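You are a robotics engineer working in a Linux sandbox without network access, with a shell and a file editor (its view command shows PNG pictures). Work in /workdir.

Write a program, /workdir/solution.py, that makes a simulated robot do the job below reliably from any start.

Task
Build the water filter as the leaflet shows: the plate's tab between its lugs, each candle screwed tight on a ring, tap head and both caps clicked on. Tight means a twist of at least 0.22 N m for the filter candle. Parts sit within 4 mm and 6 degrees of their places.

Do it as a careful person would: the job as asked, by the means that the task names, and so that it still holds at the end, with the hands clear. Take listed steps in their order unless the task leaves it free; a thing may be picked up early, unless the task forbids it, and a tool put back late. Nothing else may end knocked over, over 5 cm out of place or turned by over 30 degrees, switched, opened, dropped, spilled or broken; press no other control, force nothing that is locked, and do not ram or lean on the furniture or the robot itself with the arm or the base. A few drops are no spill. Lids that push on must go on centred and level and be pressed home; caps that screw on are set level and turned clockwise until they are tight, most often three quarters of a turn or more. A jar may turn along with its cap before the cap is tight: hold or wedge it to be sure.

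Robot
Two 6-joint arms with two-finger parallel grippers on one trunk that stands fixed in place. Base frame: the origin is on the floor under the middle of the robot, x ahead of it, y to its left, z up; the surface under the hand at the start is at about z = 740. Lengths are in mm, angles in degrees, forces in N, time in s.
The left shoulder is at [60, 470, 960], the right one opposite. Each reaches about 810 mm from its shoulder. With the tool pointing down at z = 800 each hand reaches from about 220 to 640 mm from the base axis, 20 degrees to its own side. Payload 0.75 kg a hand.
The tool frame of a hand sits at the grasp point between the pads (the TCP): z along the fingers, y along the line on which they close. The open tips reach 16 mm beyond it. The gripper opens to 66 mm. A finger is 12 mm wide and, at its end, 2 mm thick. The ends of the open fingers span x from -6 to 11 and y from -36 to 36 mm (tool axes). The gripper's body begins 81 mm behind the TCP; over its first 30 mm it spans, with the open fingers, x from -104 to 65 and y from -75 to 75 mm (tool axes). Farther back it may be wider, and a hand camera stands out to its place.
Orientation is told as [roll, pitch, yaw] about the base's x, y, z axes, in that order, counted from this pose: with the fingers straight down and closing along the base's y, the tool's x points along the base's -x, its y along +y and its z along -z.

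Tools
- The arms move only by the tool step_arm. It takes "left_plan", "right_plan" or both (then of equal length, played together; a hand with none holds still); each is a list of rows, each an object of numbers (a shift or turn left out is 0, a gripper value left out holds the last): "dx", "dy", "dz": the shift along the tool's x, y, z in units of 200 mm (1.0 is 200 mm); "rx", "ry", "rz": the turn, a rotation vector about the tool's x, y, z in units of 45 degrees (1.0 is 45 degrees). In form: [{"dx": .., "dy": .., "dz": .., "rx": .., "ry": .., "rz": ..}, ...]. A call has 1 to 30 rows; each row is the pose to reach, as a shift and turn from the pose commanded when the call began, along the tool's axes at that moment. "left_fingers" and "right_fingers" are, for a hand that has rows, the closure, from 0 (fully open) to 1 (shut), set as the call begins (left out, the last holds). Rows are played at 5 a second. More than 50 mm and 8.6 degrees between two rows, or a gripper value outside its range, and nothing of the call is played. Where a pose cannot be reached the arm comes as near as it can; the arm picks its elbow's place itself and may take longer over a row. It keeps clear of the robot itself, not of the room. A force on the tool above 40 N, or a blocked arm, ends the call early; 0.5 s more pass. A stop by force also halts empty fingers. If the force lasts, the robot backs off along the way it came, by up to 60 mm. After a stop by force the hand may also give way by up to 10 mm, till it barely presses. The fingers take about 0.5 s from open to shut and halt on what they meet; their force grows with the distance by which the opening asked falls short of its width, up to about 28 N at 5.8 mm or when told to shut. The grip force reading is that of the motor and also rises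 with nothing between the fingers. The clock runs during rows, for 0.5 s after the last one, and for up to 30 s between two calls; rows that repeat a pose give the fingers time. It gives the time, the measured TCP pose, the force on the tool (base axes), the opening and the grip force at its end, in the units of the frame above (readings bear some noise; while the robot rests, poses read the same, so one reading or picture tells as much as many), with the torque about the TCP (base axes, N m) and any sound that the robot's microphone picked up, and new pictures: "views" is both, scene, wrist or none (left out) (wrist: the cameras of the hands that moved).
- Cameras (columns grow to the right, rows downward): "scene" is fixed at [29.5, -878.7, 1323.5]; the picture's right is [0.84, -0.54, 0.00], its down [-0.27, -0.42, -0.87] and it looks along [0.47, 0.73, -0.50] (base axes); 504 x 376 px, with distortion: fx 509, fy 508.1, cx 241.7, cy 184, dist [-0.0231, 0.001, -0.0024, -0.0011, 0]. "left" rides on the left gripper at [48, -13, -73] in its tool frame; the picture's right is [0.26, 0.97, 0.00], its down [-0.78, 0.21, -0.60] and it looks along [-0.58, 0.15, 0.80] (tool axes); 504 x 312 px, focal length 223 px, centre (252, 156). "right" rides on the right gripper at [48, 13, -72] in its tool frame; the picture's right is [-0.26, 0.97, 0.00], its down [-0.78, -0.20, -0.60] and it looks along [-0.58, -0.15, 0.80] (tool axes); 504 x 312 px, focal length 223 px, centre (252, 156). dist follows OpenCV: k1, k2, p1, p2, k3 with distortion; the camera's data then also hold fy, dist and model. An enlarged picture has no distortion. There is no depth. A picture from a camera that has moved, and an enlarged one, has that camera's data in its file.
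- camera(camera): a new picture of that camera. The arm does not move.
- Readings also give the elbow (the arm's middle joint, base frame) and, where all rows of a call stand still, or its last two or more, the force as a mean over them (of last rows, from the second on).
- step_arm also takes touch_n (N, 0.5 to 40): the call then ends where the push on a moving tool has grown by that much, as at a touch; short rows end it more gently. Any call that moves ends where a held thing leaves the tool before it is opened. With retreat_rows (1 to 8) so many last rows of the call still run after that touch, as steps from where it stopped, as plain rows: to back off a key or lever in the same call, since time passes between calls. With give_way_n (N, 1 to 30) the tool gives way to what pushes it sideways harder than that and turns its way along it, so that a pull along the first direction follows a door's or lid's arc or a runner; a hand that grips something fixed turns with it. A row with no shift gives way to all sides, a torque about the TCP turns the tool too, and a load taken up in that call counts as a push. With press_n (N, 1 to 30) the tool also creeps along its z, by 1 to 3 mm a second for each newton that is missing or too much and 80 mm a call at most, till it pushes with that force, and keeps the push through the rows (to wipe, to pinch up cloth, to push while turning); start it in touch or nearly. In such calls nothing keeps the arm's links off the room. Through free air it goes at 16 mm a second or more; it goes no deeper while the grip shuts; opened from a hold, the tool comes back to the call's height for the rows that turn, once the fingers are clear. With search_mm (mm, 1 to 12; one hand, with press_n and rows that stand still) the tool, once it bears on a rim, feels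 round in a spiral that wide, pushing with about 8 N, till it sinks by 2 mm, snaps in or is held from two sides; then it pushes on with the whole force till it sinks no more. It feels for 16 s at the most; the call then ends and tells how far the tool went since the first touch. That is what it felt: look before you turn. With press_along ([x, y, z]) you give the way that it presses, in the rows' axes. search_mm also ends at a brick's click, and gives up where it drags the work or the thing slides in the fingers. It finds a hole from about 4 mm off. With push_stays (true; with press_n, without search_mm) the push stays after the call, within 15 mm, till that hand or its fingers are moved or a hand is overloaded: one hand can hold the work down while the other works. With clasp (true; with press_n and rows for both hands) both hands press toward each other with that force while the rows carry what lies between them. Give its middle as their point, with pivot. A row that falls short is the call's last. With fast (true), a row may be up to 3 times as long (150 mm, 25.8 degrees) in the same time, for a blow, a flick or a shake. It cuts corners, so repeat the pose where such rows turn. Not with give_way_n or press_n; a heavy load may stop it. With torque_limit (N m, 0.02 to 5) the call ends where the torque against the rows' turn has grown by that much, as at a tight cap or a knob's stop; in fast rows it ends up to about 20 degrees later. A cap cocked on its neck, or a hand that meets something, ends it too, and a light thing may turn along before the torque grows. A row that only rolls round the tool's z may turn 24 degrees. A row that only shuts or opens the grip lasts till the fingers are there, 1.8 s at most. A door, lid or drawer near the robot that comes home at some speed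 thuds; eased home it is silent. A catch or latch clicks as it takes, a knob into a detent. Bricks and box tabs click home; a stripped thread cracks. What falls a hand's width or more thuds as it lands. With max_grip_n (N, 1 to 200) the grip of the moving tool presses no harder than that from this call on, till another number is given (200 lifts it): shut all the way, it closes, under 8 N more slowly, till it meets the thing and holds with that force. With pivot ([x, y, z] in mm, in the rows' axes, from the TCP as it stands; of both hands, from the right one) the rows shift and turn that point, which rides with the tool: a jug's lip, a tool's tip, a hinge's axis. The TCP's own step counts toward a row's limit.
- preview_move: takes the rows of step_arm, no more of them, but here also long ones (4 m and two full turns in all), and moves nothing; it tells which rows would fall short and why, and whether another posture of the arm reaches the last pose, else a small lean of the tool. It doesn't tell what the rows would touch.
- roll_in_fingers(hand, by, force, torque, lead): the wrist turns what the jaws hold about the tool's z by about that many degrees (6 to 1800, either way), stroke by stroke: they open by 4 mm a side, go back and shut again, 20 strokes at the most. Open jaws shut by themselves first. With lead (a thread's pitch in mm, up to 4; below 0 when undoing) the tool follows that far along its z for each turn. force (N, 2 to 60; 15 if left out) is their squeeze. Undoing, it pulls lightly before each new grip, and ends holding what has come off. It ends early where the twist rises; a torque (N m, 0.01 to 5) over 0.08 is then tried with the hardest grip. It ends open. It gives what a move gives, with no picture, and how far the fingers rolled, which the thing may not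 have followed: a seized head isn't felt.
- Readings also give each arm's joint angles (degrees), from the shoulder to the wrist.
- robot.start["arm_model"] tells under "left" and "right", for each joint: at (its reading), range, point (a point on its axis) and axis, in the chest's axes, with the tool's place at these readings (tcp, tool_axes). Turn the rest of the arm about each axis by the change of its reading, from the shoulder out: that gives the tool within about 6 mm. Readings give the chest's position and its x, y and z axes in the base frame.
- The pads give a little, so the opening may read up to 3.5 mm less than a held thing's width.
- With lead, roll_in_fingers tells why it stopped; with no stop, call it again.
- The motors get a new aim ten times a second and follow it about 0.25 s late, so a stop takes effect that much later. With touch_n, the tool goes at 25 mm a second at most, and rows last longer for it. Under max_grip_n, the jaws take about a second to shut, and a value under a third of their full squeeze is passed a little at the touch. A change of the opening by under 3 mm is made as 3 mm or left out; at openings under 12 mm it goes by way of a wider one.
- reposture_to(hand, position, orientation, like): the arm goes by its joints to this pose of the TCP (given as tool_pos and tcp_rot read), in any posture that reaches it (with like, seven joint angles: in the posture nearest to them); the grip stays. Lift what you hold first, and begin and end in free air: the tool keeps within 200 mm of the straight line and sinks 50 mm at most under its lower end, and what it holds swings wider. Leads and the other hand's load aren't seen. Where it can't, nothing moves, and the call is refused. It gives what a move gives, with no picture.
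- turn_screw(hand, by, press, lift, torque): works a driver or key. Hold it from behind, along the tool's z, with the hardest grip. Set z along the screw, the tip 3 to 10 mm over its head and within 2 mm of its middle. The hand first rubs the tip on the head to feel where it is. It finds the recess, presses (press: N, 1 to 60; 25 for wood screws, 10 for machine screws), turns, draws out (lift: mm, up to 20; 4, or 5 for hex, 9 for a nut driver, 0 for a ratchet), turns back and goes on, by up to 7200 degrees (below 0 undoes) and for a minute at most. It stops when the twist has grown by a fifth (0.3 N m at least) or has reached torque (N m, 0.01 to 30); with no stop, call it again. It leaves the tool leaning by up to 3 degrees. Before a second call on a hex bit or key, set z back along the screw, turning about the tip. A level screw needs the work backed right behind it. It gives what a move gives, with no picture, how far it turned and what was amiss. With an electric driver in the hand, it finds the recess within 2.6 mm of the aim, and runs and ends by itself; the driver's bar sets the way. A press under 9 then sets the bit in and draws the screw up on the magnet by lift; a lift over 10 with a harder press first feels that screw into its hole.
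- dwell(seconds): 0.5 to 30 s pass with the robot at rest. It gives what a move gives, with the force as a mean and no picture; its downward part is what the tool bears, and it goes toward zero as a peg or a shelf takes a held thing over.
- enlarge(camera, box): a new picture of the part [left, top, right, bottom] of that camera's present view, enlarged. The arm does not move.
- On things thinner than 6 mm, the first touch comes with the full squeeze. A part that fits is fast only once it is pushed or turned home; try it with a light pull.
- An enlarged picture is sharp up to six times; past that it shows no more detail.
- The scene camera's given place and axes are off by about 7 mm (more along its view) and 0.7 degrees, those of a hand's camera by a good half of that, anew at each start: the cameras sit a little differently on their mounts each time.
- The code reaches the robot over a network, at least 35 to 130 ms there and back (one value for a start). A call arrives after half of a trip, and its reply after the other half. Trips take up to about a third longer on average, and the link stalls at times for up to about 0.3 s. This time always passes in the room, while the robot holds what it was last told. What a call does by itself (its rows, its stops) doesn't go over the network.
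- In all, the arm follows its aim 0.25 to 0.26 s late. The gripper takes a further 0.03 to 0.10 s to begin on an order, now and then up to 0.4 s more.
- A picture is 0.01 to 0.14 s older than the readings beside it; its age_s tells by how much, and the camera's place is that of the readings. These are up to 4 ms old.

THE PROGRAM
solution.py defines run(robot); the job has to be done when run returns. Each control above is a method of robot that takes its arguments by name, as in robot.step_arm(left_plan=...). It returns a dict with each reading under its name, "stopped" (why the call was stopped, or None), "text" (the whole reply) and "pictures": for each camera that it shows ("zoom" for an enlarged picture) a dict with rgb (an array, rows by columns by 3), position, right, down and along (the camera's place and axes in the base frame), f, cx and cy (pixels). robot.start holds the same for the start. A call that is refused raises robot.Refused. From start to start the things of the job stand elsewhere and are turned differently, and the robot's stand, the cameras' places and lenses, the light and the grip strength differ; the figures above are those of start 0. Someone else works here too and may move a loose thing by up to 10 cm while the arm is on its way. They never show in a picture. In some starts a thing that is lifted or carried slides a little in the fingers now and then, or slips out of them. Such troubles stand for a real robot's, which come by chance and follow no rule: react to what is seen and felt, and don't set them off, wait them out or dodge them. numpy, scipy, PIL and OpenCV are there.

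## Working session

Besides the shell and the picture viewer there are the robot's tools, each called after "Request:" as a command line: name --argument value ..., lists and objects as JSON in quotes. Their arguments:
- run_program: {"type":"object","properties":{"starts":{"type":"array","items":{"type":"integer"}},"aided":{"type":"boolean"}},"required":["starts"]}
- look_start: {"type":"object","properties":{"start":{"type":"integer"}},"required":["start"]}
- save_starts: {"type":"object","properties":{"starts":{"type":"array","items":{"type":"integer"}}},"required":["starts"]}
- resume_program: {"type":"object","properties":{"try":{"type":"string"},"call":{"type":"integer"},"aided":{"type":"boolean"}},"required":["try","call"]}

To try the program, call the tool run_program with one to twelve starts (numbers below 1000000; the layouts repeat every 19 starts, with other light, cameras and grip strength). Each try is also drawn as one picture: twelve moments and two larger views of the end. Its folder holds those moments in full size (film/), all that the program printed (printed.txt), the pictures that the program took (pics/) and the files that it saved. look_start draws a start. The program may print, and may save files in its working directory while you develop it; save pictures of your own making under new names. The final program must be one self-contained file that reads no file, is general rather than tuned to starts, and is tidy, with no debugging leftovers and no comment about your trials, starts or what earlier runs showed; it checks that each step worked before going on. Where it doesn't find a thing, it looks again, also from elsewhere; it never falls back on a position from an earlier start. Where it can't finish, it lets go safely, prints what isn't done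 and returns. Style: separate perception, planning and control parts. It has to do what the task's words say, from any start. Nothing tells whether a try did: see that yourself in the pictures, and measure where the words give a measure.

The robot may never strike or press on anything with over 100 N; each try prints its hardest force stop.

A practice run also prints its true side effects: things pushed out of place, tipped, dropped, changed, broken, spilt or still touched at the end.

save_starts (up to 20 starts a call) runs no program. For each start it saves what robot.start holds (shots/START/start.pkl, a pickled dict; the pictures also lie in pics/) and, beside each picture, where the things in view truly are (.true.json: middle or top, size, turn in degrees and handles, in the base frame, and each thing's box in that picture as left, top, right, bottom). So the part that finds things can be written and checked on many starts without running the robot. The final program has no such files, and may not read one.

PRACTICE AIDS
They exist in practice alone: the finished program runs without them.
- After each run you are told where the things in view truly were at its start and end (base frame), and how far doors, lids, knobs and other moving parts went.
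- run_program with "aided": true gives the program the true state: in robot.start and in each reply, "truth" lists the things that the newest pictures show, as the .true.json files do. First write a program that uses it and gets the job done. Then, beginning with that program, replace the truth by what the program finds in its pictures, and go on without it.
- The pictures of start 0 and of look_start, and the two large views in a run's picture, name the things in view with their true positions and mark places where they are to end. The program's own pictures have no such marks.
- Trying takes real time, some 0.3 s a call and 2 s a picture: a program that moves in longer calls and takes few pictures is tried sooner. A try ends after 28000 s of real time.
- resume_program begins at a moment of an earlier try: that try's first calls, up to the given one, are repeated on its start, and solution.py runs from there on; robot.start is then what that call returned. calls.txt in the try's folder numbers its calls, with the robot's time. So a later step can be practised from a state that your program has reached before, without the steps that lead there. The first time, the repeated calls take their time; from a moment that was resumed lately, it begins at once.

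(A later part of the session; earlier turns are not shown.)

View /workdir/runs/070_start132/film.png

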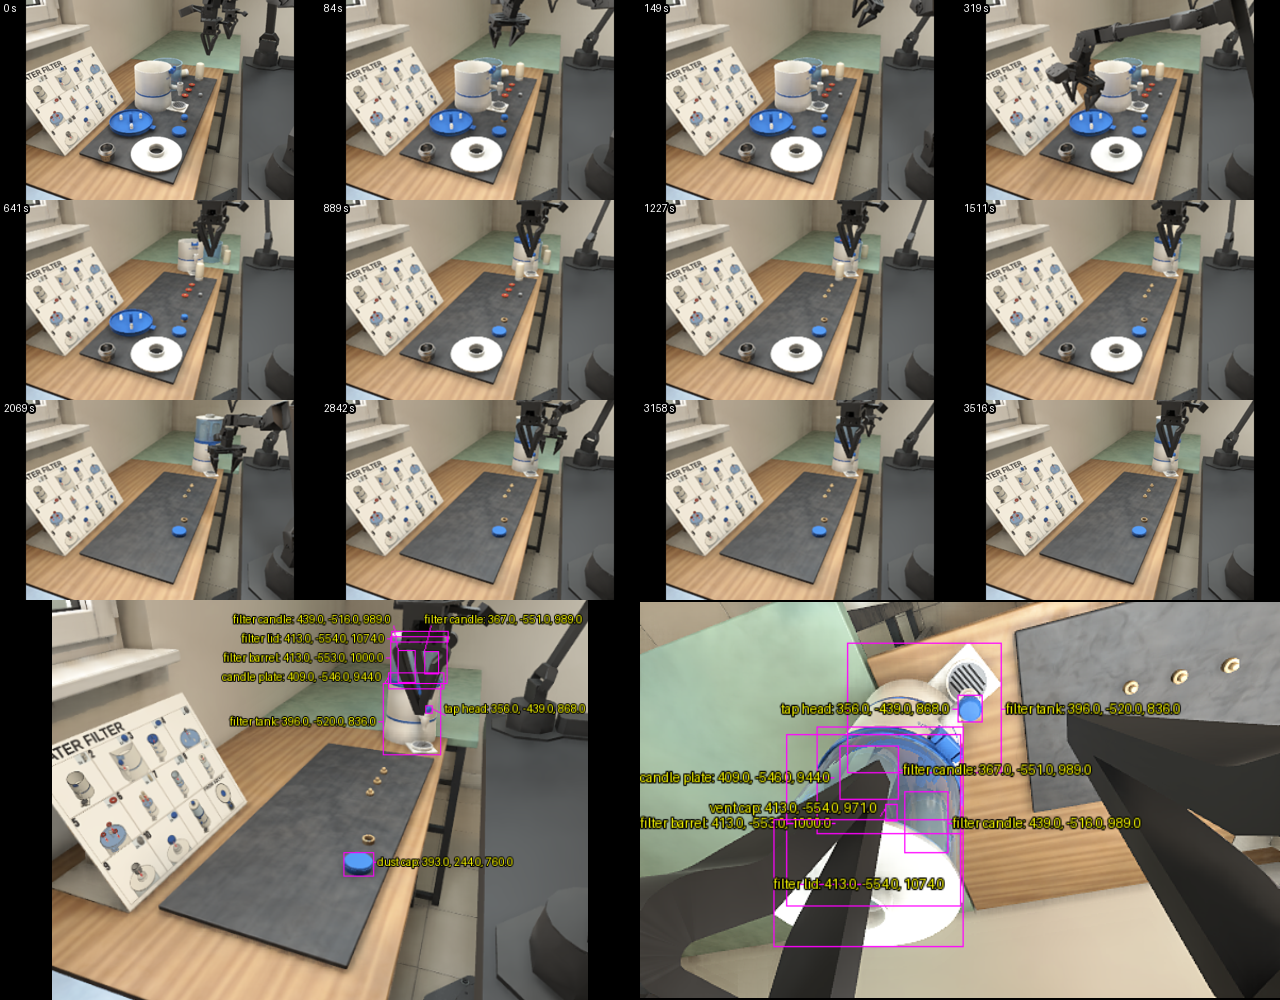

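```bash
cd /workdir && head -5 runs/070_start132/calls.txt | cut -c1-300; wc -l runs/070_start132/calls.txt; cat runs/070_start132/printed.txt | head -20; ls runs/070_start132/pics | wc -l; ls runs/070_start132/pics | tail -5; grep -n -i "strainer" src2/*.py | cut -c1-170
```

```text
1 1.8 s step_arm
2 3.2 s step_arm
3 3.9 s reposture_to
4 6.9 s step_arm
5 7.9 s reposture_to
1706 runs/070_start132/calls.txt
While fitting the strainer: the right arm stopped: stopped in row 8 (right hand): the held thing left the tool; the commanded pose is now the measured one.
While fitting the strainer: the strainer is askew between the fingers.
While fitting the strainer: the right arm stopped: stopped in row 8 (right hand): the held thing left the tool; the commanded pose is now the measured one.
While fitting the strainer: the strainer is not to be found.
While fitting the strainer: the strainer is not to be found.
While fitting the strainer: the strainer is not to be found.
While fitting the strainer: the strainer is not to be found.
While fitting the strainer: the strainer is not to be found.
Not done: fitting the strainer, fitting the dust cap.
1190
982_zoom.png
990_right.json
990_right.png
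992_zoom.json
992_zoom.png
src2/dev.py:6:NAMES={'filter tank':'tank','candle plate':'plate','sealing ring':'ring','filter barrel':'barrel','filter lid':'lid','strainer cup':'strainer','filter candl
src2/dev.py:7:HEIGHT={'tank':193,'plate':57,'ring':5,'barrel':135,'lid':29,'strainer':42,'candle':103,'dust cap':16,'tap head':28,'vent cap':18,'board':28}
src2/devlog.py:93:        if k in ('plate','barrel','lid','strainer','candle') and t['centre'][2]>900:
src2/devlog.py:106:        B=[inverse(s.room.the('tank').pose)@X for X in (s.room.the('lid').pose,s.room.the('strainer').pose,arm.tool@arm.in_hand)]
src2/devlog.py:107:        print('COT believed lid/strainer/cap',*['(%.1f %.1f)'%tuple(X[:2,3]) for X in B]); offsets(s)
src2/parts.py:32:    "strainer": Shape([("steel", (0, 0), [(0, 0), (21, 0), (23.4, 3), (23.4, 28), (28.2, 28), (28.2, 31.6),
src2/parts.py:46:             + ["dust cap", "tap head", "strainer", "vent cap"])
src2/parts.py:57:OTHER_RESTS = {"candle": (90.5,), "strainer": (80.0, 180.0), "tap head": (90.0, 180.0), "vent cap": (90.0, 180.0),
src2/parts.py:83:              Seat("strainer", "lid", UP * 1.0, 28.0),
src2/parts.py:84:              Seat("dust cap", "strainer", UP * 31.6, 11.0, catch=3.0)])
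src2/plan.py:67:    "strainer": top_grasps(35.5, 3.5, 47.0) + body_grasps(26.0, 12.0, 56.4),
```

```bash
cd /workdir && cat src2/move.py
```

```text
from watch import *

# =============================================================================
# Control: moving about and looking
# =============================================================================

# Sides, tilts and rolls of the looks at the tank that bring out an arm's errors.
CALIBRATION_LOOKS = [(0, 10, 0), (-30, 20, 70), (30, 30, -70), (20, 10, 130), (-20, 10, -130)]
TWO_SIDES = [(-20.0, 10.0, 50.0), (20.0, 10.0, -50.0)]
TABLE_MIDDLE = vec(500.0, 0.0, BOARD_TOP)


class Scout:
    """The two arms as they move about and look. Only one moves at a time, while the other is parked."""

    def __init__(self, robot):
        self.left, self.right = Arm(robot, "left"), Arm(robot, "right")
        self.arms, self.room = (self.right, self.left), Room()
        self.watcher, self.parked = Watcher(self.room, self.arms), set()

    def _go(self, arm, q):
        if q is None:
            raise Setback(f"a pose is beyond the {arm.side} arm's reach")
        arm.fix_aim()
        arm.follow(route(self.room, arm, q), learn=arm.held is None)

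    def park(self, arm):
        if arm not in self.parked:
            self._go(arm, posture(arm, pose([295.0, arm.linkage.shoulder[1] * 0.9, 1140.0], tool_axes(0.0))))
            self.parked.add(arm)

    def travel(self, arm, q):
        self.park(self.left if arm is self.right else self.right)
        self.parked.discard(arm)
        self._go(arm, q)

    def look(self, arm, point, distance, wish=(0.0, 10.0, 0.0)):
        if arm.held is None:
            arm.open()
        self.travel(arm, find_look(self.room, arm, point, distance, wish))

    def look_at(self, arm, part, distance, wish=(0.0, 10.0, 0.0)):
        """Looks at a part from where other things hide little of it."""
        arm.open()
        share_seen = functools.partial(self.watcher.share_seen, arm, part)
        self.travel(arm, find_look(self.room, arm, part.centre, distance, wish, share_seen))

    def arm_for(self, point):
        """The arm that is best placed to look at a point."""
        costs = [span(arm, point) + 60.0 * (arm in self.parked) + 300.0 * (arm.held is not None) for arm in self.arms]
        return self.arms[int(np.argmin(costs))]

    # ----- calibrating

    def spot_tank(self, arm):
        """Finds the tank and its turn with an arm that is not calibrated yet."""
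        tank = self.room.the("tank")
        for x, y in ((450.0, 0.0), (560.0, -150.0), (560.0, 150.0)):
            self.look(arm, vec(x, y, 800.0), 480.0, (0.0, 20.0, 0.0))
            sweep = Sweep([arm.photograph()], self.room.ground)
            for _, T in sweep.candidates(tank.shape, turns_of(pose(), 90.0), TABLE_MIDDLE, (240.0, 360.0), 2):
                near_side = unit((arm.linkage.shoulder - place_of(T)) * [1.0, 1.0, 0.0]) * 50.0
                self.look(arm, apply(T, tank.shape.centre) + near_side, 380.0)
                fit = self.watcher.sight_tank(arm, turns_of(T, 90.0), 50.0)
                if fit is not None:
                    tank.expect(slid(pose(UP * BOARD_TOP), fit.pose), STANDING)
                    return self.watcher.calibration.add(arm, tank.stay, fit)
        raise Setback("the tank is not to be seen")

    def calibrate(self, arm):
        """Looks at the tank from several sides, and at last from the first again to be sure that it kept still."""
        tank, calibration = self.room.the("tank"), self.watcher.calibration
        arm.feel_empty_grip()
        arm.open()
        if not tank.stay.sightings:
            self.spot_tank(arm)
        target = apply(tank.pose, [30.0, 0.0, 120.0])
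        postures = [find_look(self.room, arm, target, 330.0, wish) for wish in CALIBRATION_LOOKS]
        seen_from = []

        def sight(q, steady):
            self.travel(arm, q)
            fit = self.watcher.sight_tank(arm, [tank.pose], 45.0 if len(seen_from) < 2 else 25.0)
            if fit is not None and norm(apply(fit.pose, tank.shape.centre) - tank.centre) < steady:
                calibration.add(arm, tank.stay, fit)
                seen_from.append(q)
                return True
            return False

        missed = [q for q in postures if not sight(q, 15.0 if len(seen_from) > 2 else 60.0)]
        for q in missed if len(seen_from) > 2 else ():
            sight(q, 15.0)
        if len(seen_from) < 4 or not sight(seen_from[0], 4.0):
            calibration.forget(arm)
            tank.renew()
            raise Setback("the tank has not kept still in the pictures")

    # ----- searching

    def sweep(self, points, distance=350.0):
        """Looks down on each of some points."""
        views = []
        for arm in sorted(self.arms, key=lambda arm: arm in self.parked):
            for point in [point for point in points if (point[1] > 0.0) == (arm is self.left)]:
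                try:
                    self.look(arm, point, distance, (0.0, 0.0, 0.0))
                    views.append(arm.photograph())
                except Setback:
                    self.back_off(arm)
        return views

    def identify(self, part, guesses):
        """Looks at a part from two sides where a search has proposed it; tells whether it is there."""
        supposed = Part(part.kind, guesses[0], part.shape)
        arm, distance = self.arm_for(supposed.centre), max(260.0, 2.4 * part.shape.size)
        seen = 0
        for wish in TWO_SIDES + [(0.0, 0.0, 0.0)]:
            if seen == 0:
                self.look_at(arm, supposed, distance, wish)
                seen += self.watcher.identify(arm, part, guesses)
            elif seen == 1:
                self.look_at(arm, part, distance, wish)
                seen += self.watcher.measure(arm, part, 8.0, 10.0)
        if seen == 2:
            part.lost = False
            self.take_rest(part)
        return seen == 2

    def lose_filter(self):
        for part in self.room.stack():
            part.lost = True
        raise Setback("the filter has moved")

    def study_filter(self):
        """Measures the tank from three sides, and apart from it the plate or the lid, if that is on."""
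        tank, datum = self.room.the("tank"), self.room.datum()
        before, parts = datum.pose, list(dict.fromkeys([datum, tank]))
        for part in parts:
            part.renew()
        for wish in ((0.0, 0.0, 0.0), (20.0, 10.0, 80.0), (-20.0, 10.0, -80.0)):
            self.look_at(self.right, tank, 2.0 * tank.shape.size, wish)
            if not any([self.watcher.measure(self.right, part, 14.0, 8.0) for part in parts]):
                self.lose_filter()
        self.room.move_stack(before, datum.pose, parts)

    def take_rest(self, part):
        """Trusts the level of the board or the table more than the pictures for a part that stands on it."""
        foot = place_of(part.pose)
        levels = self.room.support(foot) + vec(0.0, HOLDERS[part.kind][1] if part.kind in HOLDERS else 0.0)
        level = levels[np.abs(levels - foot[2]).argmin()]
        if part.lean < 3.0 and abs(foot[2] - level) < 3.5:
            part.rests_like(pose(UP * level), STANDING)
            self.watcher.calibration.solve()

    def search_stack(self, views, middle, half):
        """Looks for the tank with all that has been fitted to it, as one thing."""
        room, tank = self.room, self.room.the("tank")
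        whole = Part("tank", tank.pose, joined([(part.shape, inverse(tank.pose) @ part.pose) for part in room.stack()]))
        for guesses in Sweep(views, room.ground).proposals("tank", whole.shape, middle, half, 2, False):
            if self.identify(whole, guesses) and whole.lean < 8.0:
                room.move_stack(tank.pose, whole.pose, [tank])
                tank.expect(whole.stay.expected, whole.stay.spread)
                tank.stay.pose = whole.pose
                for part in room.stack():
                    part.lost = False
                return

    def search(self, views, middle, half, thorough, ground=None, fallen=None):
        """Looks for the lost parts within a rectangle, first in some views and then from close by.

        A fallen part that has none of its usual rests is looked for at any lean.
        """
        room = self.room
        if room.the("tank").lost:
            self.search_stack(views, middle, half)
        sweep, open_to_view = Sweep(views, ground or room.ground), room.stack() if thorough else []
        sweep.explain_lines(room.ground_lines())
        sweep.explain_edges([(part.shape, part.pose) for part in open_to_view if not part.lost])
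        for shape, T in room.things(open_to_view) + [room.leaflet]:
            sweep.explain(shape, T)
        for kind in dict.fromkeys(INVENTORY[1:]):
            lost = [part for part in room.of_kind(kind) if part.lost and not part.seat]
            for guesses in sweep.proposals(kind, SHAPES[kind], middle, half, len(lost) + 2, thorough) if lost else ():
                if self.identify(lost[0], guesses):
                    sweep.explain(lost[0].shape, lost.pop(0).pose)
                if not lost:
                    break
        if fallen is not None and fallen.lost:
            any(self.identify(fallen, guesses) for guesses in sweep.tumbles(fallen.kind, fallen.shape, middle, half, 3))

    def search_filter(self, part):
        """Looks for a part that may have dropped into its seat, be cocked in it, or lie on the filter's top."""
        room, seat, datum = self.room, self.room.open_seat(), self.room.datum()
        in_seat = [room.seat_pose(seat) @ T for T in (pose(UP * seat.catch), pose(UP * 0.7 * seat.entry, rot_y(25.0)))]
        if seat.kind == part.kind and self.identify(part, in_seat):
            return
        if datum.kind in DECKS and part.shape.size < 80.0:
            middle, views = apply(datum.pose, UP * DECKS[datum.kind]), []
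            for wish in TWO_SIDES + [(0.0, 0.0, 0.0)]:
                self.look(self.right, middle, 280.0, wish)
                views.append(self.right.photograph())
            self.search(views, middle, (80.0, 80.0), True, room.deck, part)

    def table_points(self, ys):
        rows = (330.0, 470.0, 610.0)
        return [vec(x, y, BOARD_TOP) for k, y in enumerate(ys) for x in (rows if k % 2 else rows[::-1])]

    def survey(self):
        """Finds the board and the parts on it."""
        room = self.room
        views = self.sweep(self.table_points((110.0, 280.0, 450.0, -450.0, -280.0, -110.0)))
        room.board = find_board(views, place_of(room.the("tank").pose))
        self.search(views, place_of(room.board), BOARD_HALF + [40.0, 110.0], False)
        self.find_lost()
        room.holders = [(HOLDERS[part.kind][0], part.stay) for part in room.parts if part.kind in HOLDERS]

    def find_lost(self):
        """Looks round the place where a lost part was last, and failing that all over the table."""
        tank = self.room.the("tank")
        for part in [part for part in self.room.parts if not part.seat and part.centre[:2].any()]:
            middle = vec(*part.centre[:2], BOARD_TOP)
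            if part.lost and not tank.lost and norm((middle - tank.centre)[:2]) < 180.0:
                self.search_filter(part)
            if part.lost:
                self.search(self.sweep(middle + circle(90.0, count=4)), middle, (170.0, 170.0), True, None, part)
        if any(part.lost for part in self.room.parts):
            points = self.table_points((90.0, 260.0, 430.0, 580.0, -760.0, -600.0, -430.0, -260.0, -90.0))
            self.search(self.sweep(points, 320.0), TABLE_MIDDLE - [0.0, 100.0, 0.0], (260.0, 760.0), True)
        for part in self.room.parts:
            if part.lost:
                raise Setback(f"the {part.kind} is not to be found")

    def back_off(self, arm):
        """Draws the hand back from whatever it is close to: along the fingers if it is empty, else upwards."""
        if free_gap(self.room, arm, arm.joints) < 15.0 or not arm.aim_known:
            away = -axis_of(arm.tool) if arm.held is None else UP
            with contextlib.suppress(Setback):
                arm.glide(shifted(arm.tool, away * 35.0), step=10.0)
```

```bash
cd /workdir && cat src2/work.py
```

```text
from move import *

# =============================================================================
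# Control: taking, carrying and fitting parts
# =============================================================================

GRIP = {"ring": 6.0}  # N, for parts that the full grip would squash
TANK_DRAG = 4.0  # N that it takes to slide the tank
PLAY = {"barrel": 1.5, "lid": 1.5, "dust cap": 3.5}  # mm by which a fitted part can slide freely across the filter
PITCH, THREAD, STROKE = 2.0, 1080.0, 240.0  # a candle's mm a turn and degrees in all, and the degrees of one stroke
TIGHT = 0.34  # N m above the twist of a candle that runs free, which leaves a margin over the 0.22 that are asked for

# Shifts and turns of a part, one after the other, when it lands on the rim of its seat.
PECKS = ([np.zeros(6)] * 2
         + [np.r_[bearing(a) * 1.5, 0.0, 0.0, 1.5 * (-1) ** k] for k, a in enumerate((0, 180, 120, 300, 240, 60))]
         + [np.r_[bearing(a) * 3.0, 0.0, 0.0, 0.0] for a in (0, 180, 90, 270, 45, 225, 135, 315)])


def aligned(arm, goal, any_turn):
    """The tool pose near the present one that has the held part at the goal pose."""
    held = (arm.tool @ arm.in_hand)[:3, :3]
    R = rot_between(held[:, 2], axis_of(goal)) @ held if any_turn else goal[:3, :3]
    return pose(place_of(goal), R) @ inverse(arm.in_hand)


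def height_over(arm, T, axis):
    return float((place_of(arm.tool) - place_of(T)) @ axis)


class Worker(Scout):
    """The two arms at work. The right one builds; the left one brings what the right cannot reach."""

    # ----- taking

    def confirm(self, arm, part, slack, steady):
        """Measures a part that is about to be taken; a plan that was made for it holds only if it has kept still."""
        before = part.pose
        if not self.watcher.measure(arm, part, slack):
            part.lost = True
            raise Setback(f"the {part.kind} is not where it was")
        change = difference(part.pose @ part.stay.middle, before @ part.stay.middle)
        if norm(change[:3]) > steady or angle_between(axis_of(part.pose), axis_of(before)) > steady:
            raise Setback(f"the {part.kind} has moved")

    def review(self, part):
        """Looks from above whether a part and its tall neighbours are still where they were."""
        arm = self.arm_for(part.centre)
        self.look_at(arm, part, max(240.0, 2.4 * part.shape.size))
        part.renew()
        self.confirm(arm, part, 20.0, 30.0)
        for neighbour in self.watcher.missing_neighbours(arm, part.centre):
            neighbour.lost = True
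        self.find_lost()

    def approach(self, arm, part, grasp):
        """Goes to just before a grasp, measuring the part from afar and from close by where the camera shows it."""
        tool, slack = part.pose @ grasp.pose, 15.0
        arm.open()
        for distance in (min(2.0 * part.shape.size - 30.0, 130.0), min(part.shape.size + 20.0, 75.0)):
            q = posture(arm, shifted(tool, -axis_of(tool) * distance))
            if distance > 60.0 and q is not None and free_gap(self.room, arm, q) > 6.0:
                self.travel(arm, q)
                self.confirm(arm, part, slack, 0.7 * slack)
                slack = 10.0
                break
        self.travel(arm, posture(arm, grasp.drawn_back(part.pose @ grasp.pose)))
        in_view = self.watcher.share_seen(arm, part, arm.tool) > 0.25
        if in_view:
            self.confirm(arm, part, slack, 0.7 * slack)
        arm.settle(grasp.drawn_back(part.pose @ grasp.pose), 1.5, 3)
        arm.open(grasp.opening)
        if in_view and self.watcher.share_seen(arm, part, arm.tool) > 0.2:
            self.confirm(arm, part, 8.0, 3.0)

    def take_hold(self, arm, part, grasp):
        self.approach(arm, part, grasp)
        tool = part.pose @ grasp.pose
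        arm.glide(tool, step=8.0)
        arm.settle(tool, 0.8, 2)
        arm.shut(GRIP.get(part.kind, 200))
        arm.take(part, grasp)
        self.check_grip(arm)
        if arm.opening > grasp.width + (4.0 if grasp.on_wall else 1.5):
            self.let_go(arm, part.pose, LOOSE)
            raise Setback(f"the {part.kind} is askew between the fingers")

    def check_grip(self, arm):
        """Makes sure that the part is between the fingers; if it is not, it counts as lost."""
        part, width = arm.held, arm.grasp.width
        if not max(0.7 * width - 3.0, arm.empty_opening + 0.4) < arm.opening < width + 8.0:
            arm.release()
            self.lose(part, arm.tool @ arm.in_hand)
            raise Setback(f"the {part.kind} is not between the fingers")

    def lose(self, part, T):
        """Counts a part that has left the hand at pose T as lost, somewhere about the place below."""
        foot = apply(T, part.shape.skin)[:, 2].min()
        part.expect(shifted(T, -UP * max(foot - self.room.support(place_of(T)), 0.0)), LOOSE)
        part.lost = True

    def pick(self, arm, part, grasp, rise=0.0):
        self.take_hold(arm, part, grasp)
        lifted = shifted(arm.tool, UP * max(rise, 45.0))
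        arm.glide(lifted, step=8.0)
        self.check_grip(arm)
        arm.trim += np.clip(arm.line(lifted)[-1] - arm.joints, -1.5, 1.5)
        self.watcher.measure_in_hand(arm)

    # ----- carrying and leaving

    def hold_over(self, arm, goal):
        """Carries the held part to high above its goal."""
        way = way_as_held(self.room, arm, goal)
        if way is None:
            raise Setback(f"the {arm.held.kind} cannot be brought to its place as it is held")
        self.travel(arm, arm.linkage.inverse(shifted(way[1], UP * goal.rise)))
        self.check_grip(arm)
        return self.watcher.measure_in_hand(arm)

    def lower(self, arm, T, axis, beyond=7.0):
        """Goes down the axis, past pose T if need be, till the tool is held up; returns its height over T then."""
        aim = height = height_over(arm, T, axis)
        free = max(arm.force @ axis, 0.0)
        while height - aim < (2.5 if arm.force @ axis > free + 9.0 else 5.0) and height > -beyond:
            aim -= 2.5
            arm.glide(shifted(T, axis * aim))
            height = height_over(arm, T, axis)
        return height

    def let_go(self, arm, expected, spread):
        """Opens the fingers with no push on the part, and draws them back."""
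        arm.held.expect(expected, spread)
        arm.release()
        arm.glide(arm.grasp.drawn_back(arm.tool), step=10.0)

    def set_down(self, arm, goal):
        self.hold_over(arm, goal)
        tool = aligned(arm, goal.pose, goal.any_turn)
        arm.glide(shifted(tool, UP * 8.0), step=8.0)
        arm.settle(shifted(tool, UP * 6.0), 1.5, 1)
        self.lower(arm, tool, UP)
        rest = slid(tool @ arm.in_hand, arm.tool @ arm.in_hand)
        self.let_go(arm, rest, STANDING if angle_between(axis_of(rest), UP) < 1.0 else LOOSE)

    def put_away(self, arm):
        """Sets the held part down on any free place to which it can be brought as it is held."""
        part = arm.held
        if part.kind == "tank":
            return self.leave_tank(arm)
        for lean in (0.0, *OTHER_RESTS.get(part.kind, ())):
            for goal in resting_goals(self.room, arm, self.right, part, lean, 10):
                if way_as_held(self.room, arm, goal) is not None:
                    return self.set_down(arm, goal)
        return self.let_down(arm)

    def let_down(self, arm):
        """Lowers the held part straight down till it rests on something, and leaves it there."""
        part = arm.held
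        with contextlib.suppress(Setback):
            self.lower(arm, shifted(arm.tool, UP * (TABLE_TOP - lowest(arm, arm.joints))), UP)
        self.let_go(arm, arm.tool @ arm.in_hand, LOOSE)
        part.lost = True

    # ----- moving the tank

    def heave(self, arm, poses):
        """Goes through some poses with the tank in tow, and goes on after a stop that only friction has caused."""
        path = [arm.linkage.inverse(T) for T in poses]
        for _ in range(3):
            if any(q is None for q in path):
                raise Setback(f"the tank is beyond the {arm.side} arm's reach")
            onward = unit((place_of(poses[-1]) - place_of(arm.tool)) * [1.0, 1.0, 0.0])
            try:
                return arm.follow(path, push=onward * TANK_DRAG + UP * 2.0)
            except Setback:
                self.check_grip(arm)
                nearest = int(np.argmin([np.abs(q - arm.joints).max() for q in path]))
                path = path[min(nearest + 1, len(path) - 1):]
        raise Setback("the tank is stuck")

    def drag(self, arm, grasp, poses):
        """Slides the tank through some poses; the hand makes up for how it turns between the fingers."""
        tank = self.room.the("tank")
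        self.take_hold(arm, tank, grasp)
        slip = pose()
        for first in range(0, len(poses), 4):
            self.heave(arm, [T @ inverse(slip) @ grasp.pose for T in poses[first:first + 4]])
            self.check_grip(arm)
            self.watcher.measure_in_hand(arm)
            slip = inverse(slid(poses[0], arm.tool @ inverse(grasp.pose))) @ slid(poses[0], arm.tool @ arm.in_hand)
        self.leave_tank(arm)

    def leave_tank(self, arm):
        T = arm.tool @ arm.in_hand
        rest = slid(pose(UP * self.room.ground(place_of(T))), T)
        self.lower(arm, slid(rest @ arm.grasp.pose, arm.tool), UP, 2.0)
        self.let_go(arm, slid(rest, arm.tool @ arm.in_hand), LOOSE)

    # ----- fitting

    def measure_filter(self, arm, datum, steady):
        """Measures one part of the filter and has the others follow it."""
        before, stay = datum.pose, datum.stay
        found = self.watcher.measure(arm, datum, 12.0, steady)
        if datum.stay is not stay:
            self.room.move_stack(before, datum.pose, [datum])
        return found

    def gauge(self, arm):
        """Measures a clear part in the hand over the dark board, against which alone its rim shows well."""
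        for goal in dark_goals(self.room, arm, arm.held):
            if way_as_held(self.room, arm, goal) is not None and self.hold_over(arm, goal):
                return

    def hover(self, arm, seat):
        """Brings the held part to high over its seat, and makes sure of where the filter stands."""
        datum, clear = self.room.datum(), arm.held.shape.clear
        if clear:
            self.gauge(arm)
        self.hold_over(arm, seat_goal(self.room, seat))
        share = self.watcher.share_seen(arm, datum, arm.tool)
        if share > 0.15 and not self.measure_filter(arm, datum, 4.0 if clear else 2.0) and share > 0.3:
            self.lose_filter()
        goal = self.room.seat_pose(seat)
        arm.settle(shifted(aligned(arm, goal, seat.kind not in KEYED), axis_of(goal) * seat.rise), 1.5, 2)

    def hook_in(self, arm, seat, home):
        """Dips the far side of a part held by its wall into the seat, and slides it on till the near side follows."""
        foot = place_of(home @ arm.in_hand)
        near = unit((place_of(home) - foot) * [1.0, 1.0, 0.0])
        dipped = turned(home, rot(np.cross(near, UP) * 2.5), foot + near * 82.0)
        short = shifted(dipped, near * 3.5)
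        arm.settle(shifted(short, UP * (seat.entry + 14.0)), 0.6)
        arm.glide(shifted(short, UP * (seat.entry + 3.0)), step=4.0)
        arm.settle(shifted(short, UP * (seat.entry + 2.0)), 1.0, 2)
        arm.glide(shifted(dipped, UP * (seat.entry + 1.0) - near * 1.5), step=2.0)
        arm.glide(shifted(home, UP * 3.0 - near * 1.0), step=2.0)

    def peck(self, arm, seat, offset):
        """Lets the held part down once, at an offset from its seat; returns the tool's home pose if it has gone in."""
        goal, any_turn = self.room.seat_pose(seat), seat.kind not in KEYED
        axis = axis_of(goal)
        arm.glide(shifted(aligned(arm, goal, any_turn), axis * (seat.entry + 12.0)), step=10.0)
        self.check_grip(arm)
        self.watcher.measure_in_hand(arm)
        now, planned = inverse(arm.in_hand), arm.grasp.pose
        if angle_between(now[2, :3], planned[2, :3]) > 18.0 or now[2, 3] > planned[2, 3] + 14.0:
            raise Setback(f"the {seat.kind} has slid between the fingers")
        home = aligned(arm, nudged(goal, offset, place_of(goal)), any_turn)
        if arm.grasp.on_wall:
            self.hook_in(arm, seat, home)
        else:
            arm.settle(shifted(home, axis * (seat.entry + 8.0)), 0.5)
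            arm.glide(shifted(home, axis * (seat.entry + 4.0)))
            arm.settle(shifted(home, axis * (seat.entry + 3.0)), 0.7, 2)
        height = self.lower(arm, home, axis)
        if height <= -7.0:
            self.lose_filter()
        if seat.clicks and height < seat.entry - 1.5:
            self.press(arm, axis)
        return home if arm.clicked or height_over(arm, home, axis) < seat.inside else None

    def lift_out(self, arm, seat):
        """Lifts the held part straight up till it is clear of the filter."""
        left = seat.rise - (place_of(arm.tool @ arm.in_hand) - place_of(self.room.seat_pose(seat)))[2]
        arm.glide(shifted(arm.tool, UP * max(left, 5.0)), step=10.0)

    def insert(self, arm, seat):
        """Lets the held part down into its seat, feeling round for it if it lands on the rim."""
        self.hover(arm, seat)
        try:
            for offset in PECKS:
                home = self.peck(arm, seat, offset)
                if home is not None:
                    return home
                if arm.held.shape.clear:
                    self.lift_out(arm, seat)
                    self.hover(arm, seat)
            raise Setback(f"the {seat.kind} does not go into its place")
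        except Setback:
            if arm.held is not None:
                self.lift_out(arm, seat)
            raise

    def press(self, arm, axis):
        """Pushes harder and harder along the axis till a click is heard."""
        start, correction = arm.tool, np.zeros(6)
        for force in np.arange(9.0, 45.0, 3.0):
            if arm.clicked or arm.force @ axis > 33.0:
                break
            drift = difference(start, arm.tool)
            depth = drift[:3] @ axis
            correction += 0.5 * np.r_[drift[:3] - depth * axis, drift[3:]]
            arm.glide(shifted(nudged(start, correction, place_of(start)), -axis * (depth + 1.0)), push=-axis * force)
        return arm.clicked

    def regrip(self, arm, T):
        """Opens the fingers round the held part, winds the wrist back and takes hold again at about pose T."""
        arm.open(arm.grasp.width + 10.0)
        arm.fix_aim()
        q = arm.line(T)[-1]
        q[5] = -arm.linkage.mirror * STROKE / 2
        arm.follow(joint_line(arm.joints, q))
        arm.settle(arm.linkage.forward(q), 0.8, 2)
        arm.shut()
        self.check_grip(arm)

    def tighten(self, arm, axis, free):
        """Turns on in small steps; tells whether the twist has grown to that of a tight candle."""
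        twists = []
        for _ in range(16):
            arm.roll(0.8 if twists and twists[-1] > 0.12 else 1.5)
            twists.append(arm.moment @ axis - free)
            if len(twists) > 1 and min(twists[-2:]) > TIGHT - 0.08 and twists[-1] > TIGHT:
                return True
        return min(twists[-4:]) > TIGHT - 0.07

    def screw(self, arm, home, axis, left):
        """Screws the held candle down by about so many degrees, till it is tight; returns the home pose on its axis."""
        foot = place_of(home @ arm.in_hand)
        centred = pose(foot + axis * ((place_of(home) - foot) @ axis), rot_between(axis_of(home), -axis) @ home[:3, :3])
        running = [0.08]
        while left > -THREAD:
            if arm.linkage.mirror * arm.joints[5] > STROKE / 2 - 45.0:
                self.regrip(arm, shifted(centred, axis * max(left, 0.0) / 360.0 * PITCH))
            start, ending = arm.joints[5], left < 60.0
            if arm.aim_known:
                arm.follow([arm.joints], push=-axis * (12.0 if ending else 7.0))
            room_to_turn = STROKE / 2 + 30.0 - arm.linkage.mirror * start
            turn = min(room_to_turn, 58.0 if ending else left - 30.0)
            stopped = arm.roll(turn, 2.0 if ending else 8.3, torque_limit=0.22)
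            left -= max(abs(arm.joints[5] - start), 20.0)
            free = float(np.median(running))
            if not stopped and arm.moment @ axis < free + 0.17:
                running.append(arm.moment @ axis)
            elif self.tighten(arm, axis, free):
                return centred
        raise Setback("the candle does not get tight")

    def centre_plate(self, arm, centred):
        """Tightening pushes the plate aside in the tank; this draws it back by the held candle."""
        plate = self.room.the("plate").pose
        drift = apply(slid(plate, self.room.the("tank").pose) @ inverse(plate), place_of(centred)) - place_of(centred)
        place = place_of(centred) + 0.7 * drift * (norm(drift) < 5.0)
        with contextlib.suppress(Setback):
            arm.settle(pose([*place[:2], arm.tool[2, 3]], rot_z(0.8) @ slid(centred, arm.tool)[:3, :3]), 0.75, 3)

    def centre_on_tank(self, arm, seat):
        """Slides the held part and what it is fast to towards the tank's axis, so that the plays do not add up."""
        goal, carrier = self.room.seat_pose(seat), self.room.the(seat.carrier)
        inward = (place_of(self.room.the("tank").pose) - place_of(goal)) * [1.0, 1.0, 0.0]
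        inward *= PLAY[seat.kind] / max(norm(inward), PLAY[seat.kind])
        home = aligned(arm, shifted(goal, inward), True)
        if seat.clicks:
            carrier.renew(shifted(carrier.pose, inward))
        arm.settle(shifted(home, UP * (height_over(arm, home, UP) + 2.0)), 0.6, 2)
        self.lower(arm, home, UP)

    def inspect(self, arm, part):
        """Measures a part on the filter from two sides, and the filter with it; tells whether the part is there."""
        room, datum = self.room, self.room.datum()
        datum.renew()
        seen = 0
        for wish in TWO_SIDES:
            self.look_at(arm, part, max(140.0, 2.0 * part.shape.size), wish)
            seen += self.watcher.measure(arm, part, 8.0, 8.0)
            if not part.shape.clear and self.watcher.share_seen(arm, datum, arm.tool) > 0.2:
                before = datum.pose
                self.watcher.measure(arm, datum, 8.0, 8.0)
                room.move_stack(before, datum.pose, [datum])
        return seen > 0
```

```bash
cd /workdir && cat src2/job.py; sed -n 25,100p src2/parts.py
```

```text
from work import *

# =============================================================================
# The job
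# =============================================================================

ATTEMPTS = 8


def misfit(room, part, seat):
    """How far a part is beside and above its seat, and by how much it leans or is turned."""
    T = inverse(room.seat_pose(seat)) @ part.pose
    turn = norm(rot_log(T[:3, :3])) if seat.kind in KEYED else angle_between(axis_of(T), UP)
    return norm(T[:2, 3]), float(T[2, 3]), turn


def has_entered(room, part, seat):
    beside, above, turn = misfit(room, part, seat)
    return beside < 4.0 and abs(above) < seat.catch + 3.5 and turn < 6.0


def sits_well(room, part, seat, fast):
    """Whether a part is as near to its seat as it should be; one that has been felt to go fast may read less well."""
    beside, above, turn = misfit(room, part, seat)
    if fast:
        return beside < 4.0 and abs(above) < 4.0 and turn < 8.0
    return beside < 3.3 and abs(above) < 2.0 and turn < (4.0 if seat.kind in KEYED or part.shape.size < 60.0 else 1.5)


class Job(Worker):
    """The leaflet's steps, each of which is checked and tried again if need be."""

    def steps(self):
        return ([(f"calibrating the {arm.side} arm", functools.partial(self.calibrate, arm)) for arm in self.arms]
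                + [("finding the parts", self.survey), ("placing the tank", self.place_tank)]
                + [(f"fitting the {seat.kind}", functools.partial(self.install, seat)) for seat in LEAFLET])

    def next_move(self, parts, goal):
        """The first of some parts that an arm can bring nearer to the goal, and the transfer that does so."""
        for part in parts:
            self.review(part)
            transfer = next_transfer(self.room, self.arms, self.right, part, goal)
            if transfer is not None:
                return part, transfer
        self.make_room(parts[0])
        raise Setback(f"no arm could take the {parts[0].kind} where it was")

    def make_room(self, part):
        """Moves one of a part's neighbours away from it."""
        room = self.room
        for other in crowding(room, part):
            self.review(other)
            room.reserved = [*room.reserved, (HAND_ROOM, pose(part.centre))]
            transfer = next_transfer(room, self.arms, self.right, other, None)
            room.reserved.pop()
            if transfer is not None:
                self.pick(transfer.arm, other, transfer.grasp)
                return self.set_down(transfer.arm, transfer.goal)

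    def clear_lane(self, lane):
        """Moves a part that is in the tank's way, or stands up a candle that might roll; tells whether it did."""
        room, blockers = self.room, lane.blockers()
        room.reserved = lane.ground_taken()
        rolling = [part for part in room.of_kind("candle") if part.lean > 45.0]
        parts = sorted({*blockers, *rolling},
                       key=lambda part: (part not in rolling, -part.shape.size, span(self.right, part.centre)))
        if parts:
            part, transfer = self.next_move(parts, None)
            self.pick(transfer.arm, part, transfer.grasp)
            self.set_down(transfer.arm, transfer.goal)
        return bool(parts)

    def place_tank(self):
        """Slides the tank to where the right arm can reach all over it with the fingers pointing down."""
        room, tank = self.room, self.room.the("tank")
        for _ in range(16):
            if is_building_site(room, self.right, tank):
                room.reserved = ()
                return self.study_filter()
            lane = Lane(room, self.right, self.arms)
            if not self.clear_lane(lane):
                self.drag(*lane.next_drag(self.arms))
                self.review(tank)
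                self.take_rest(tank)
        raise Setback("the tank is not within reach yet")

    def fetch(self, seat):
        """Gets a part for a seat into the right hand, by way of rests on the board if need be."""
        room = self.room
        for _ in range(5):
            parts = sorted((part for part in room.of_kind(seat.kind) if not part.seat),
                           key=lambda part: span(self.right, part.centre) + 3.0 * min(part.lean, 20.0) ** 2)
            goal = seat_goal(room, seat)
            part, transfer = self.next_move(parts, goal)
            self.pick(transfer.arm, part, transfer.grasp, seat.rise if misfit(room, part, seat)[0] < 60.0 else 0.0)
            if transfer.goal is goal:
                return part
            self.set_down(transfer.arm, transfer.goal)
        raise Setback(f"the {seat.kind} is not within reach yet")

    def fit(self, part, seat):
        """Puts a part into its seat, or goes on with one that has entered it; returns it and whether it went fast."""
        room, arm = self.room, self.right
        entered = part is not None and seat.catch > 0.0
        last_candle = seat.screws and sum(not candle.seat for candle in room.of_kind("candle")) == 1
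        if last_candle or seat.kind in ("barrel", "dust cap"):
            self.study_filter()
        if entered:
            self.take_hold(arm, part, grasp_in_seat(room, arm, part, seat))
            home = shifted(arm.tool, -UP * max(misfit(room, part, seat)[1] - 1.5, 0.0))
        else:
            part = self.fetch(seat)
            home = self.insert(arm, seat)
        axis = axis_of(room.seat_pose(seat))
        try:
            if seat.screws:
                centred = self.screw(arm, home, axis, 0.0 if entered else THREAD)
                if last_candle:
                    self.centre_plate(arm, centred)
                arm.open(arm.grasp.width + 10.0)
            elif entered:
                self.press(arm, axis)
            if seat.kind in PLAY and (arm.clicked or not seat.clicks):
                self.centre_on_tank(arm, seat)
            return part, seat.screws or seat.clicks and arm.clicked
        finally:
            if arm.held is not None:
                self.let_go(arm, slid(room.seat_pose(seat), arm.tool @ arm.in_hand), LOOSE)

    def install(self, seat):
        """Fills a seat, and makes sure that the part sits well in it."""
        room, fast = self.room, False
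        part = next((part for part in room.of_kind(seat.kind) if not part.seat and has_entered(room, part, seat)), None)
        if part is None or seat.catch > 0.0 or not sits_well(room, part, seat, fast):
            part, fast = self.fit(part, seat)
        if not self.inspect(self.right, part) and not fast:
            part.lost = True
            raise Setback(f"the {seat.kind} does not show in its place")
        if not sits_well(room, part, seat, fast) or seat.clicks and not fast and misfit(room, part, seat)[1] > 0.7:
            raise Setback(f"the {seat.kind} does not sit right")
        part.seat = seat
        part.rests_like(room.seat_pose(seat), SEATED)
        self.watcher.calibration.solve()

    def free_hands(self):
        """Gets both hands empty and clear of things."""
        for arm in self.arms:
            if arm.held is not None:
                with contextlib.suppress(Setback):
                    self.check_grip(arm)
            if arm not in self.parked:
                self.back_off(arm)
            if arm.held is not None:
                self.put_away(arm)

    def persist(self, name, step):
        """Tries a step till it works; tells whether it did."""
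        for attempt in range(ATTEMPTS):
            try:
                if attempt:
                    self.free_hands()
                    if self.room.board is not None:
                        self.find_lost()
                step()
                return True
            except (Setback, self.right.robot.Refused) as setback:
                print(f"While {name}: {setback}.")
        return False

    def withdraw(self):
        """Leaves whatever the hands hold on a support, and parks them."""
        for arm in self.arms:
            for action in (lambda arm: self.free_hands(), lambda arm: arm.held and self.let_down(arm), self.park):
                with contextlib.suppress(Setback, arm.robot.Refused):
                    action(arm)


def run(robot):
    job = Job(robot)
    steps = job.steps()
    while steps and job.persist(*steps[0]):
        steps.pop(0)
    job.withdraw()
    print("Not done: " + ", ".join(name for name, _ in steps) + "." if steps else "The filter is built.")
                           (6.7, 54), (5, 57), (0, 57)])]
        + [("white", stud[:2], STUD_PROFILE) for stud in STUDS],
        [("blue", (84, -11.7, 9.8), (103.7, 11.7, 16.3))]),
    "ring": Shape([("red", (0, 0), [(7.2, 0), (17, 0), (17, 4.6), (7.2, 4.6), (7.2, 0)])]),
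    "barrel": Shape([("glass", (0, 0), [(78.5, 2), (82, 2), (82, 134.3), (78.5, 134.3)])], clear=True),
    "lid": Shape([("white", (0, 0), [(76, 0), (76, 8.4), (85, 8.4), (85, 13), (27.8, 13), (27.8, 29), (24.7, 29),
                                     (24.7, 7.4)])]),
    "strainer": Shape([("steel", (0, 0), [(0, 0), (21, 0), (23.4, 3), (23.4, 28), (28.2, 28), (28.2, 31.6),
                                          (23.5, 31.6), (23.5, 42), (20.4, 42), (20.4, 2), (0, 2)])]),
    "candle": Shape([("white", (0, 0), [(6.5, 0), (24.5, 0), (24.5, 16.1), (23.9, 16.1)]),
                     ("beige", (0, 0), [(23.9, 16.1), (23.9, 86.8), (20.4, 97.2), (10, 101.8), (0, 103)])]),
    "dust cap": Shape([("blue", (0, 0), [(0, 0.4), (28, 0.4), (28, 11.7), (26, 16), (0, 16)])]),
    "tap head": Shape([("white", (0, 0), [(0, 0), (7.2, 0), (8.5, 2), (8.5, 12.7)]),
                       ("blue", (0, 0), [(8.5, 12.7), (14.7, 12.7), (14.7, 22.9), (11.5, 28), (0, 28)])]),
    "vent cap": Shape([("grey", (0, 0), [(0, 0), (11, 0), (11, 13.1), (8, 18), (0, 18)])]),
}

TAB = Shape(boxes=SHAPES["plate"].boxes)

# The parts in the order in which they are looked for: the large ones first, as they hide the others.
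INVENTORY = (["tank", "plate", "lid", "barrel"] + ["candle"] * 3 + ["ring"] * 3
             + ["dust cap", "tap head", "strainer", "vent cap"])
KEYED = ("tank", "plate")

# The height of the level top that a part offers to things that drop onto the filter.
DECKS = {"plate": 17.2, "lid": 13.0}

# What holds a part ready on the board, and how high it holds it.
HOLDERS = {"ring": (Shape([("", (0, 0), [(5.2, 0), (5.2, 16), (0, 16)])]), 7.5),
           "tap head": (Shape([("", (0, 0), [(13.5, 0), (13.5, 12.5), (0, 12.5)])]), 0.0)}

# The leans of a part's axis at which it can rest on a level top, besides upright.
OTHER_RESTS = {"candle": (90.5,), "strainer": (80.0, 180.0), "tap head": (90.0, 180.0), "vent cap": (90.0, 180.0),
               "dust cap": (180.0,)}


class Seat:
    """Where a part sits on its carrier, and the heights over that place at which things happen to it.

    At rise it clears all the rest, at entry it begins to slide in, below inside it cannot go astray any more,
    and at catch it meets its snap or thread.
    """

    def __init__(self, kind, carrier, place, entry, catch=0.0, rise=0.0):
        self.kind, self.carrier, self.place, self.entry, self.catch = kind, carrier, place, entry, catch
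        self.rise = max(rise, entry) + 25.0
        self.inside = catch + 3.5 if entry < 18.0 else 10.0
        self.screws = kind == "candle"
        self.clicks = catch > 0.0 and not self.screws


LEAFLET = ([Seat("tap head", "tank", SOCKET + UP * 112.8, 13.0, catch=3.0),
            Seat("plate", "tank", UP * 175.6, 10.0),
            Seat("vent cap", "plate", UP * 45.8, 11.5, catch=3.0)]
           + [Seat("ring", "plate", stud + UP * 17.0, 20.0) for stud in STUDS]
           + [Seat("candle", "plate", stud + UP * 21.8, 16.0, catch=6.3) for stud in STUDS]
           + [Seat("barrel", "plate", UP * 17.2, 9.0, rise=112.0),
              Seat("lid", "barrel", UP * 126.6, 9.0),
              Seat("strainer", "lid", UP * 1.0, 28.0),
              Seat("dust cap", "strainer", UP * 31.6, 11.0, catch=3.0)])


def rest_pose(shape, spot, lean=0.0, yaw=0.0):
    """The pose of a shape that rests on a level top with its middle over the spot."""
    T = pose(R=rot_z(yaw) @ rot_y(lean))
    middle = apply(T, shape.centre)
    lowest = apply(T, shape.hull)[:, 2].min() if lean else 0.0
    return shifted(T, spot - [middle[0], middle[1], lowest])
```

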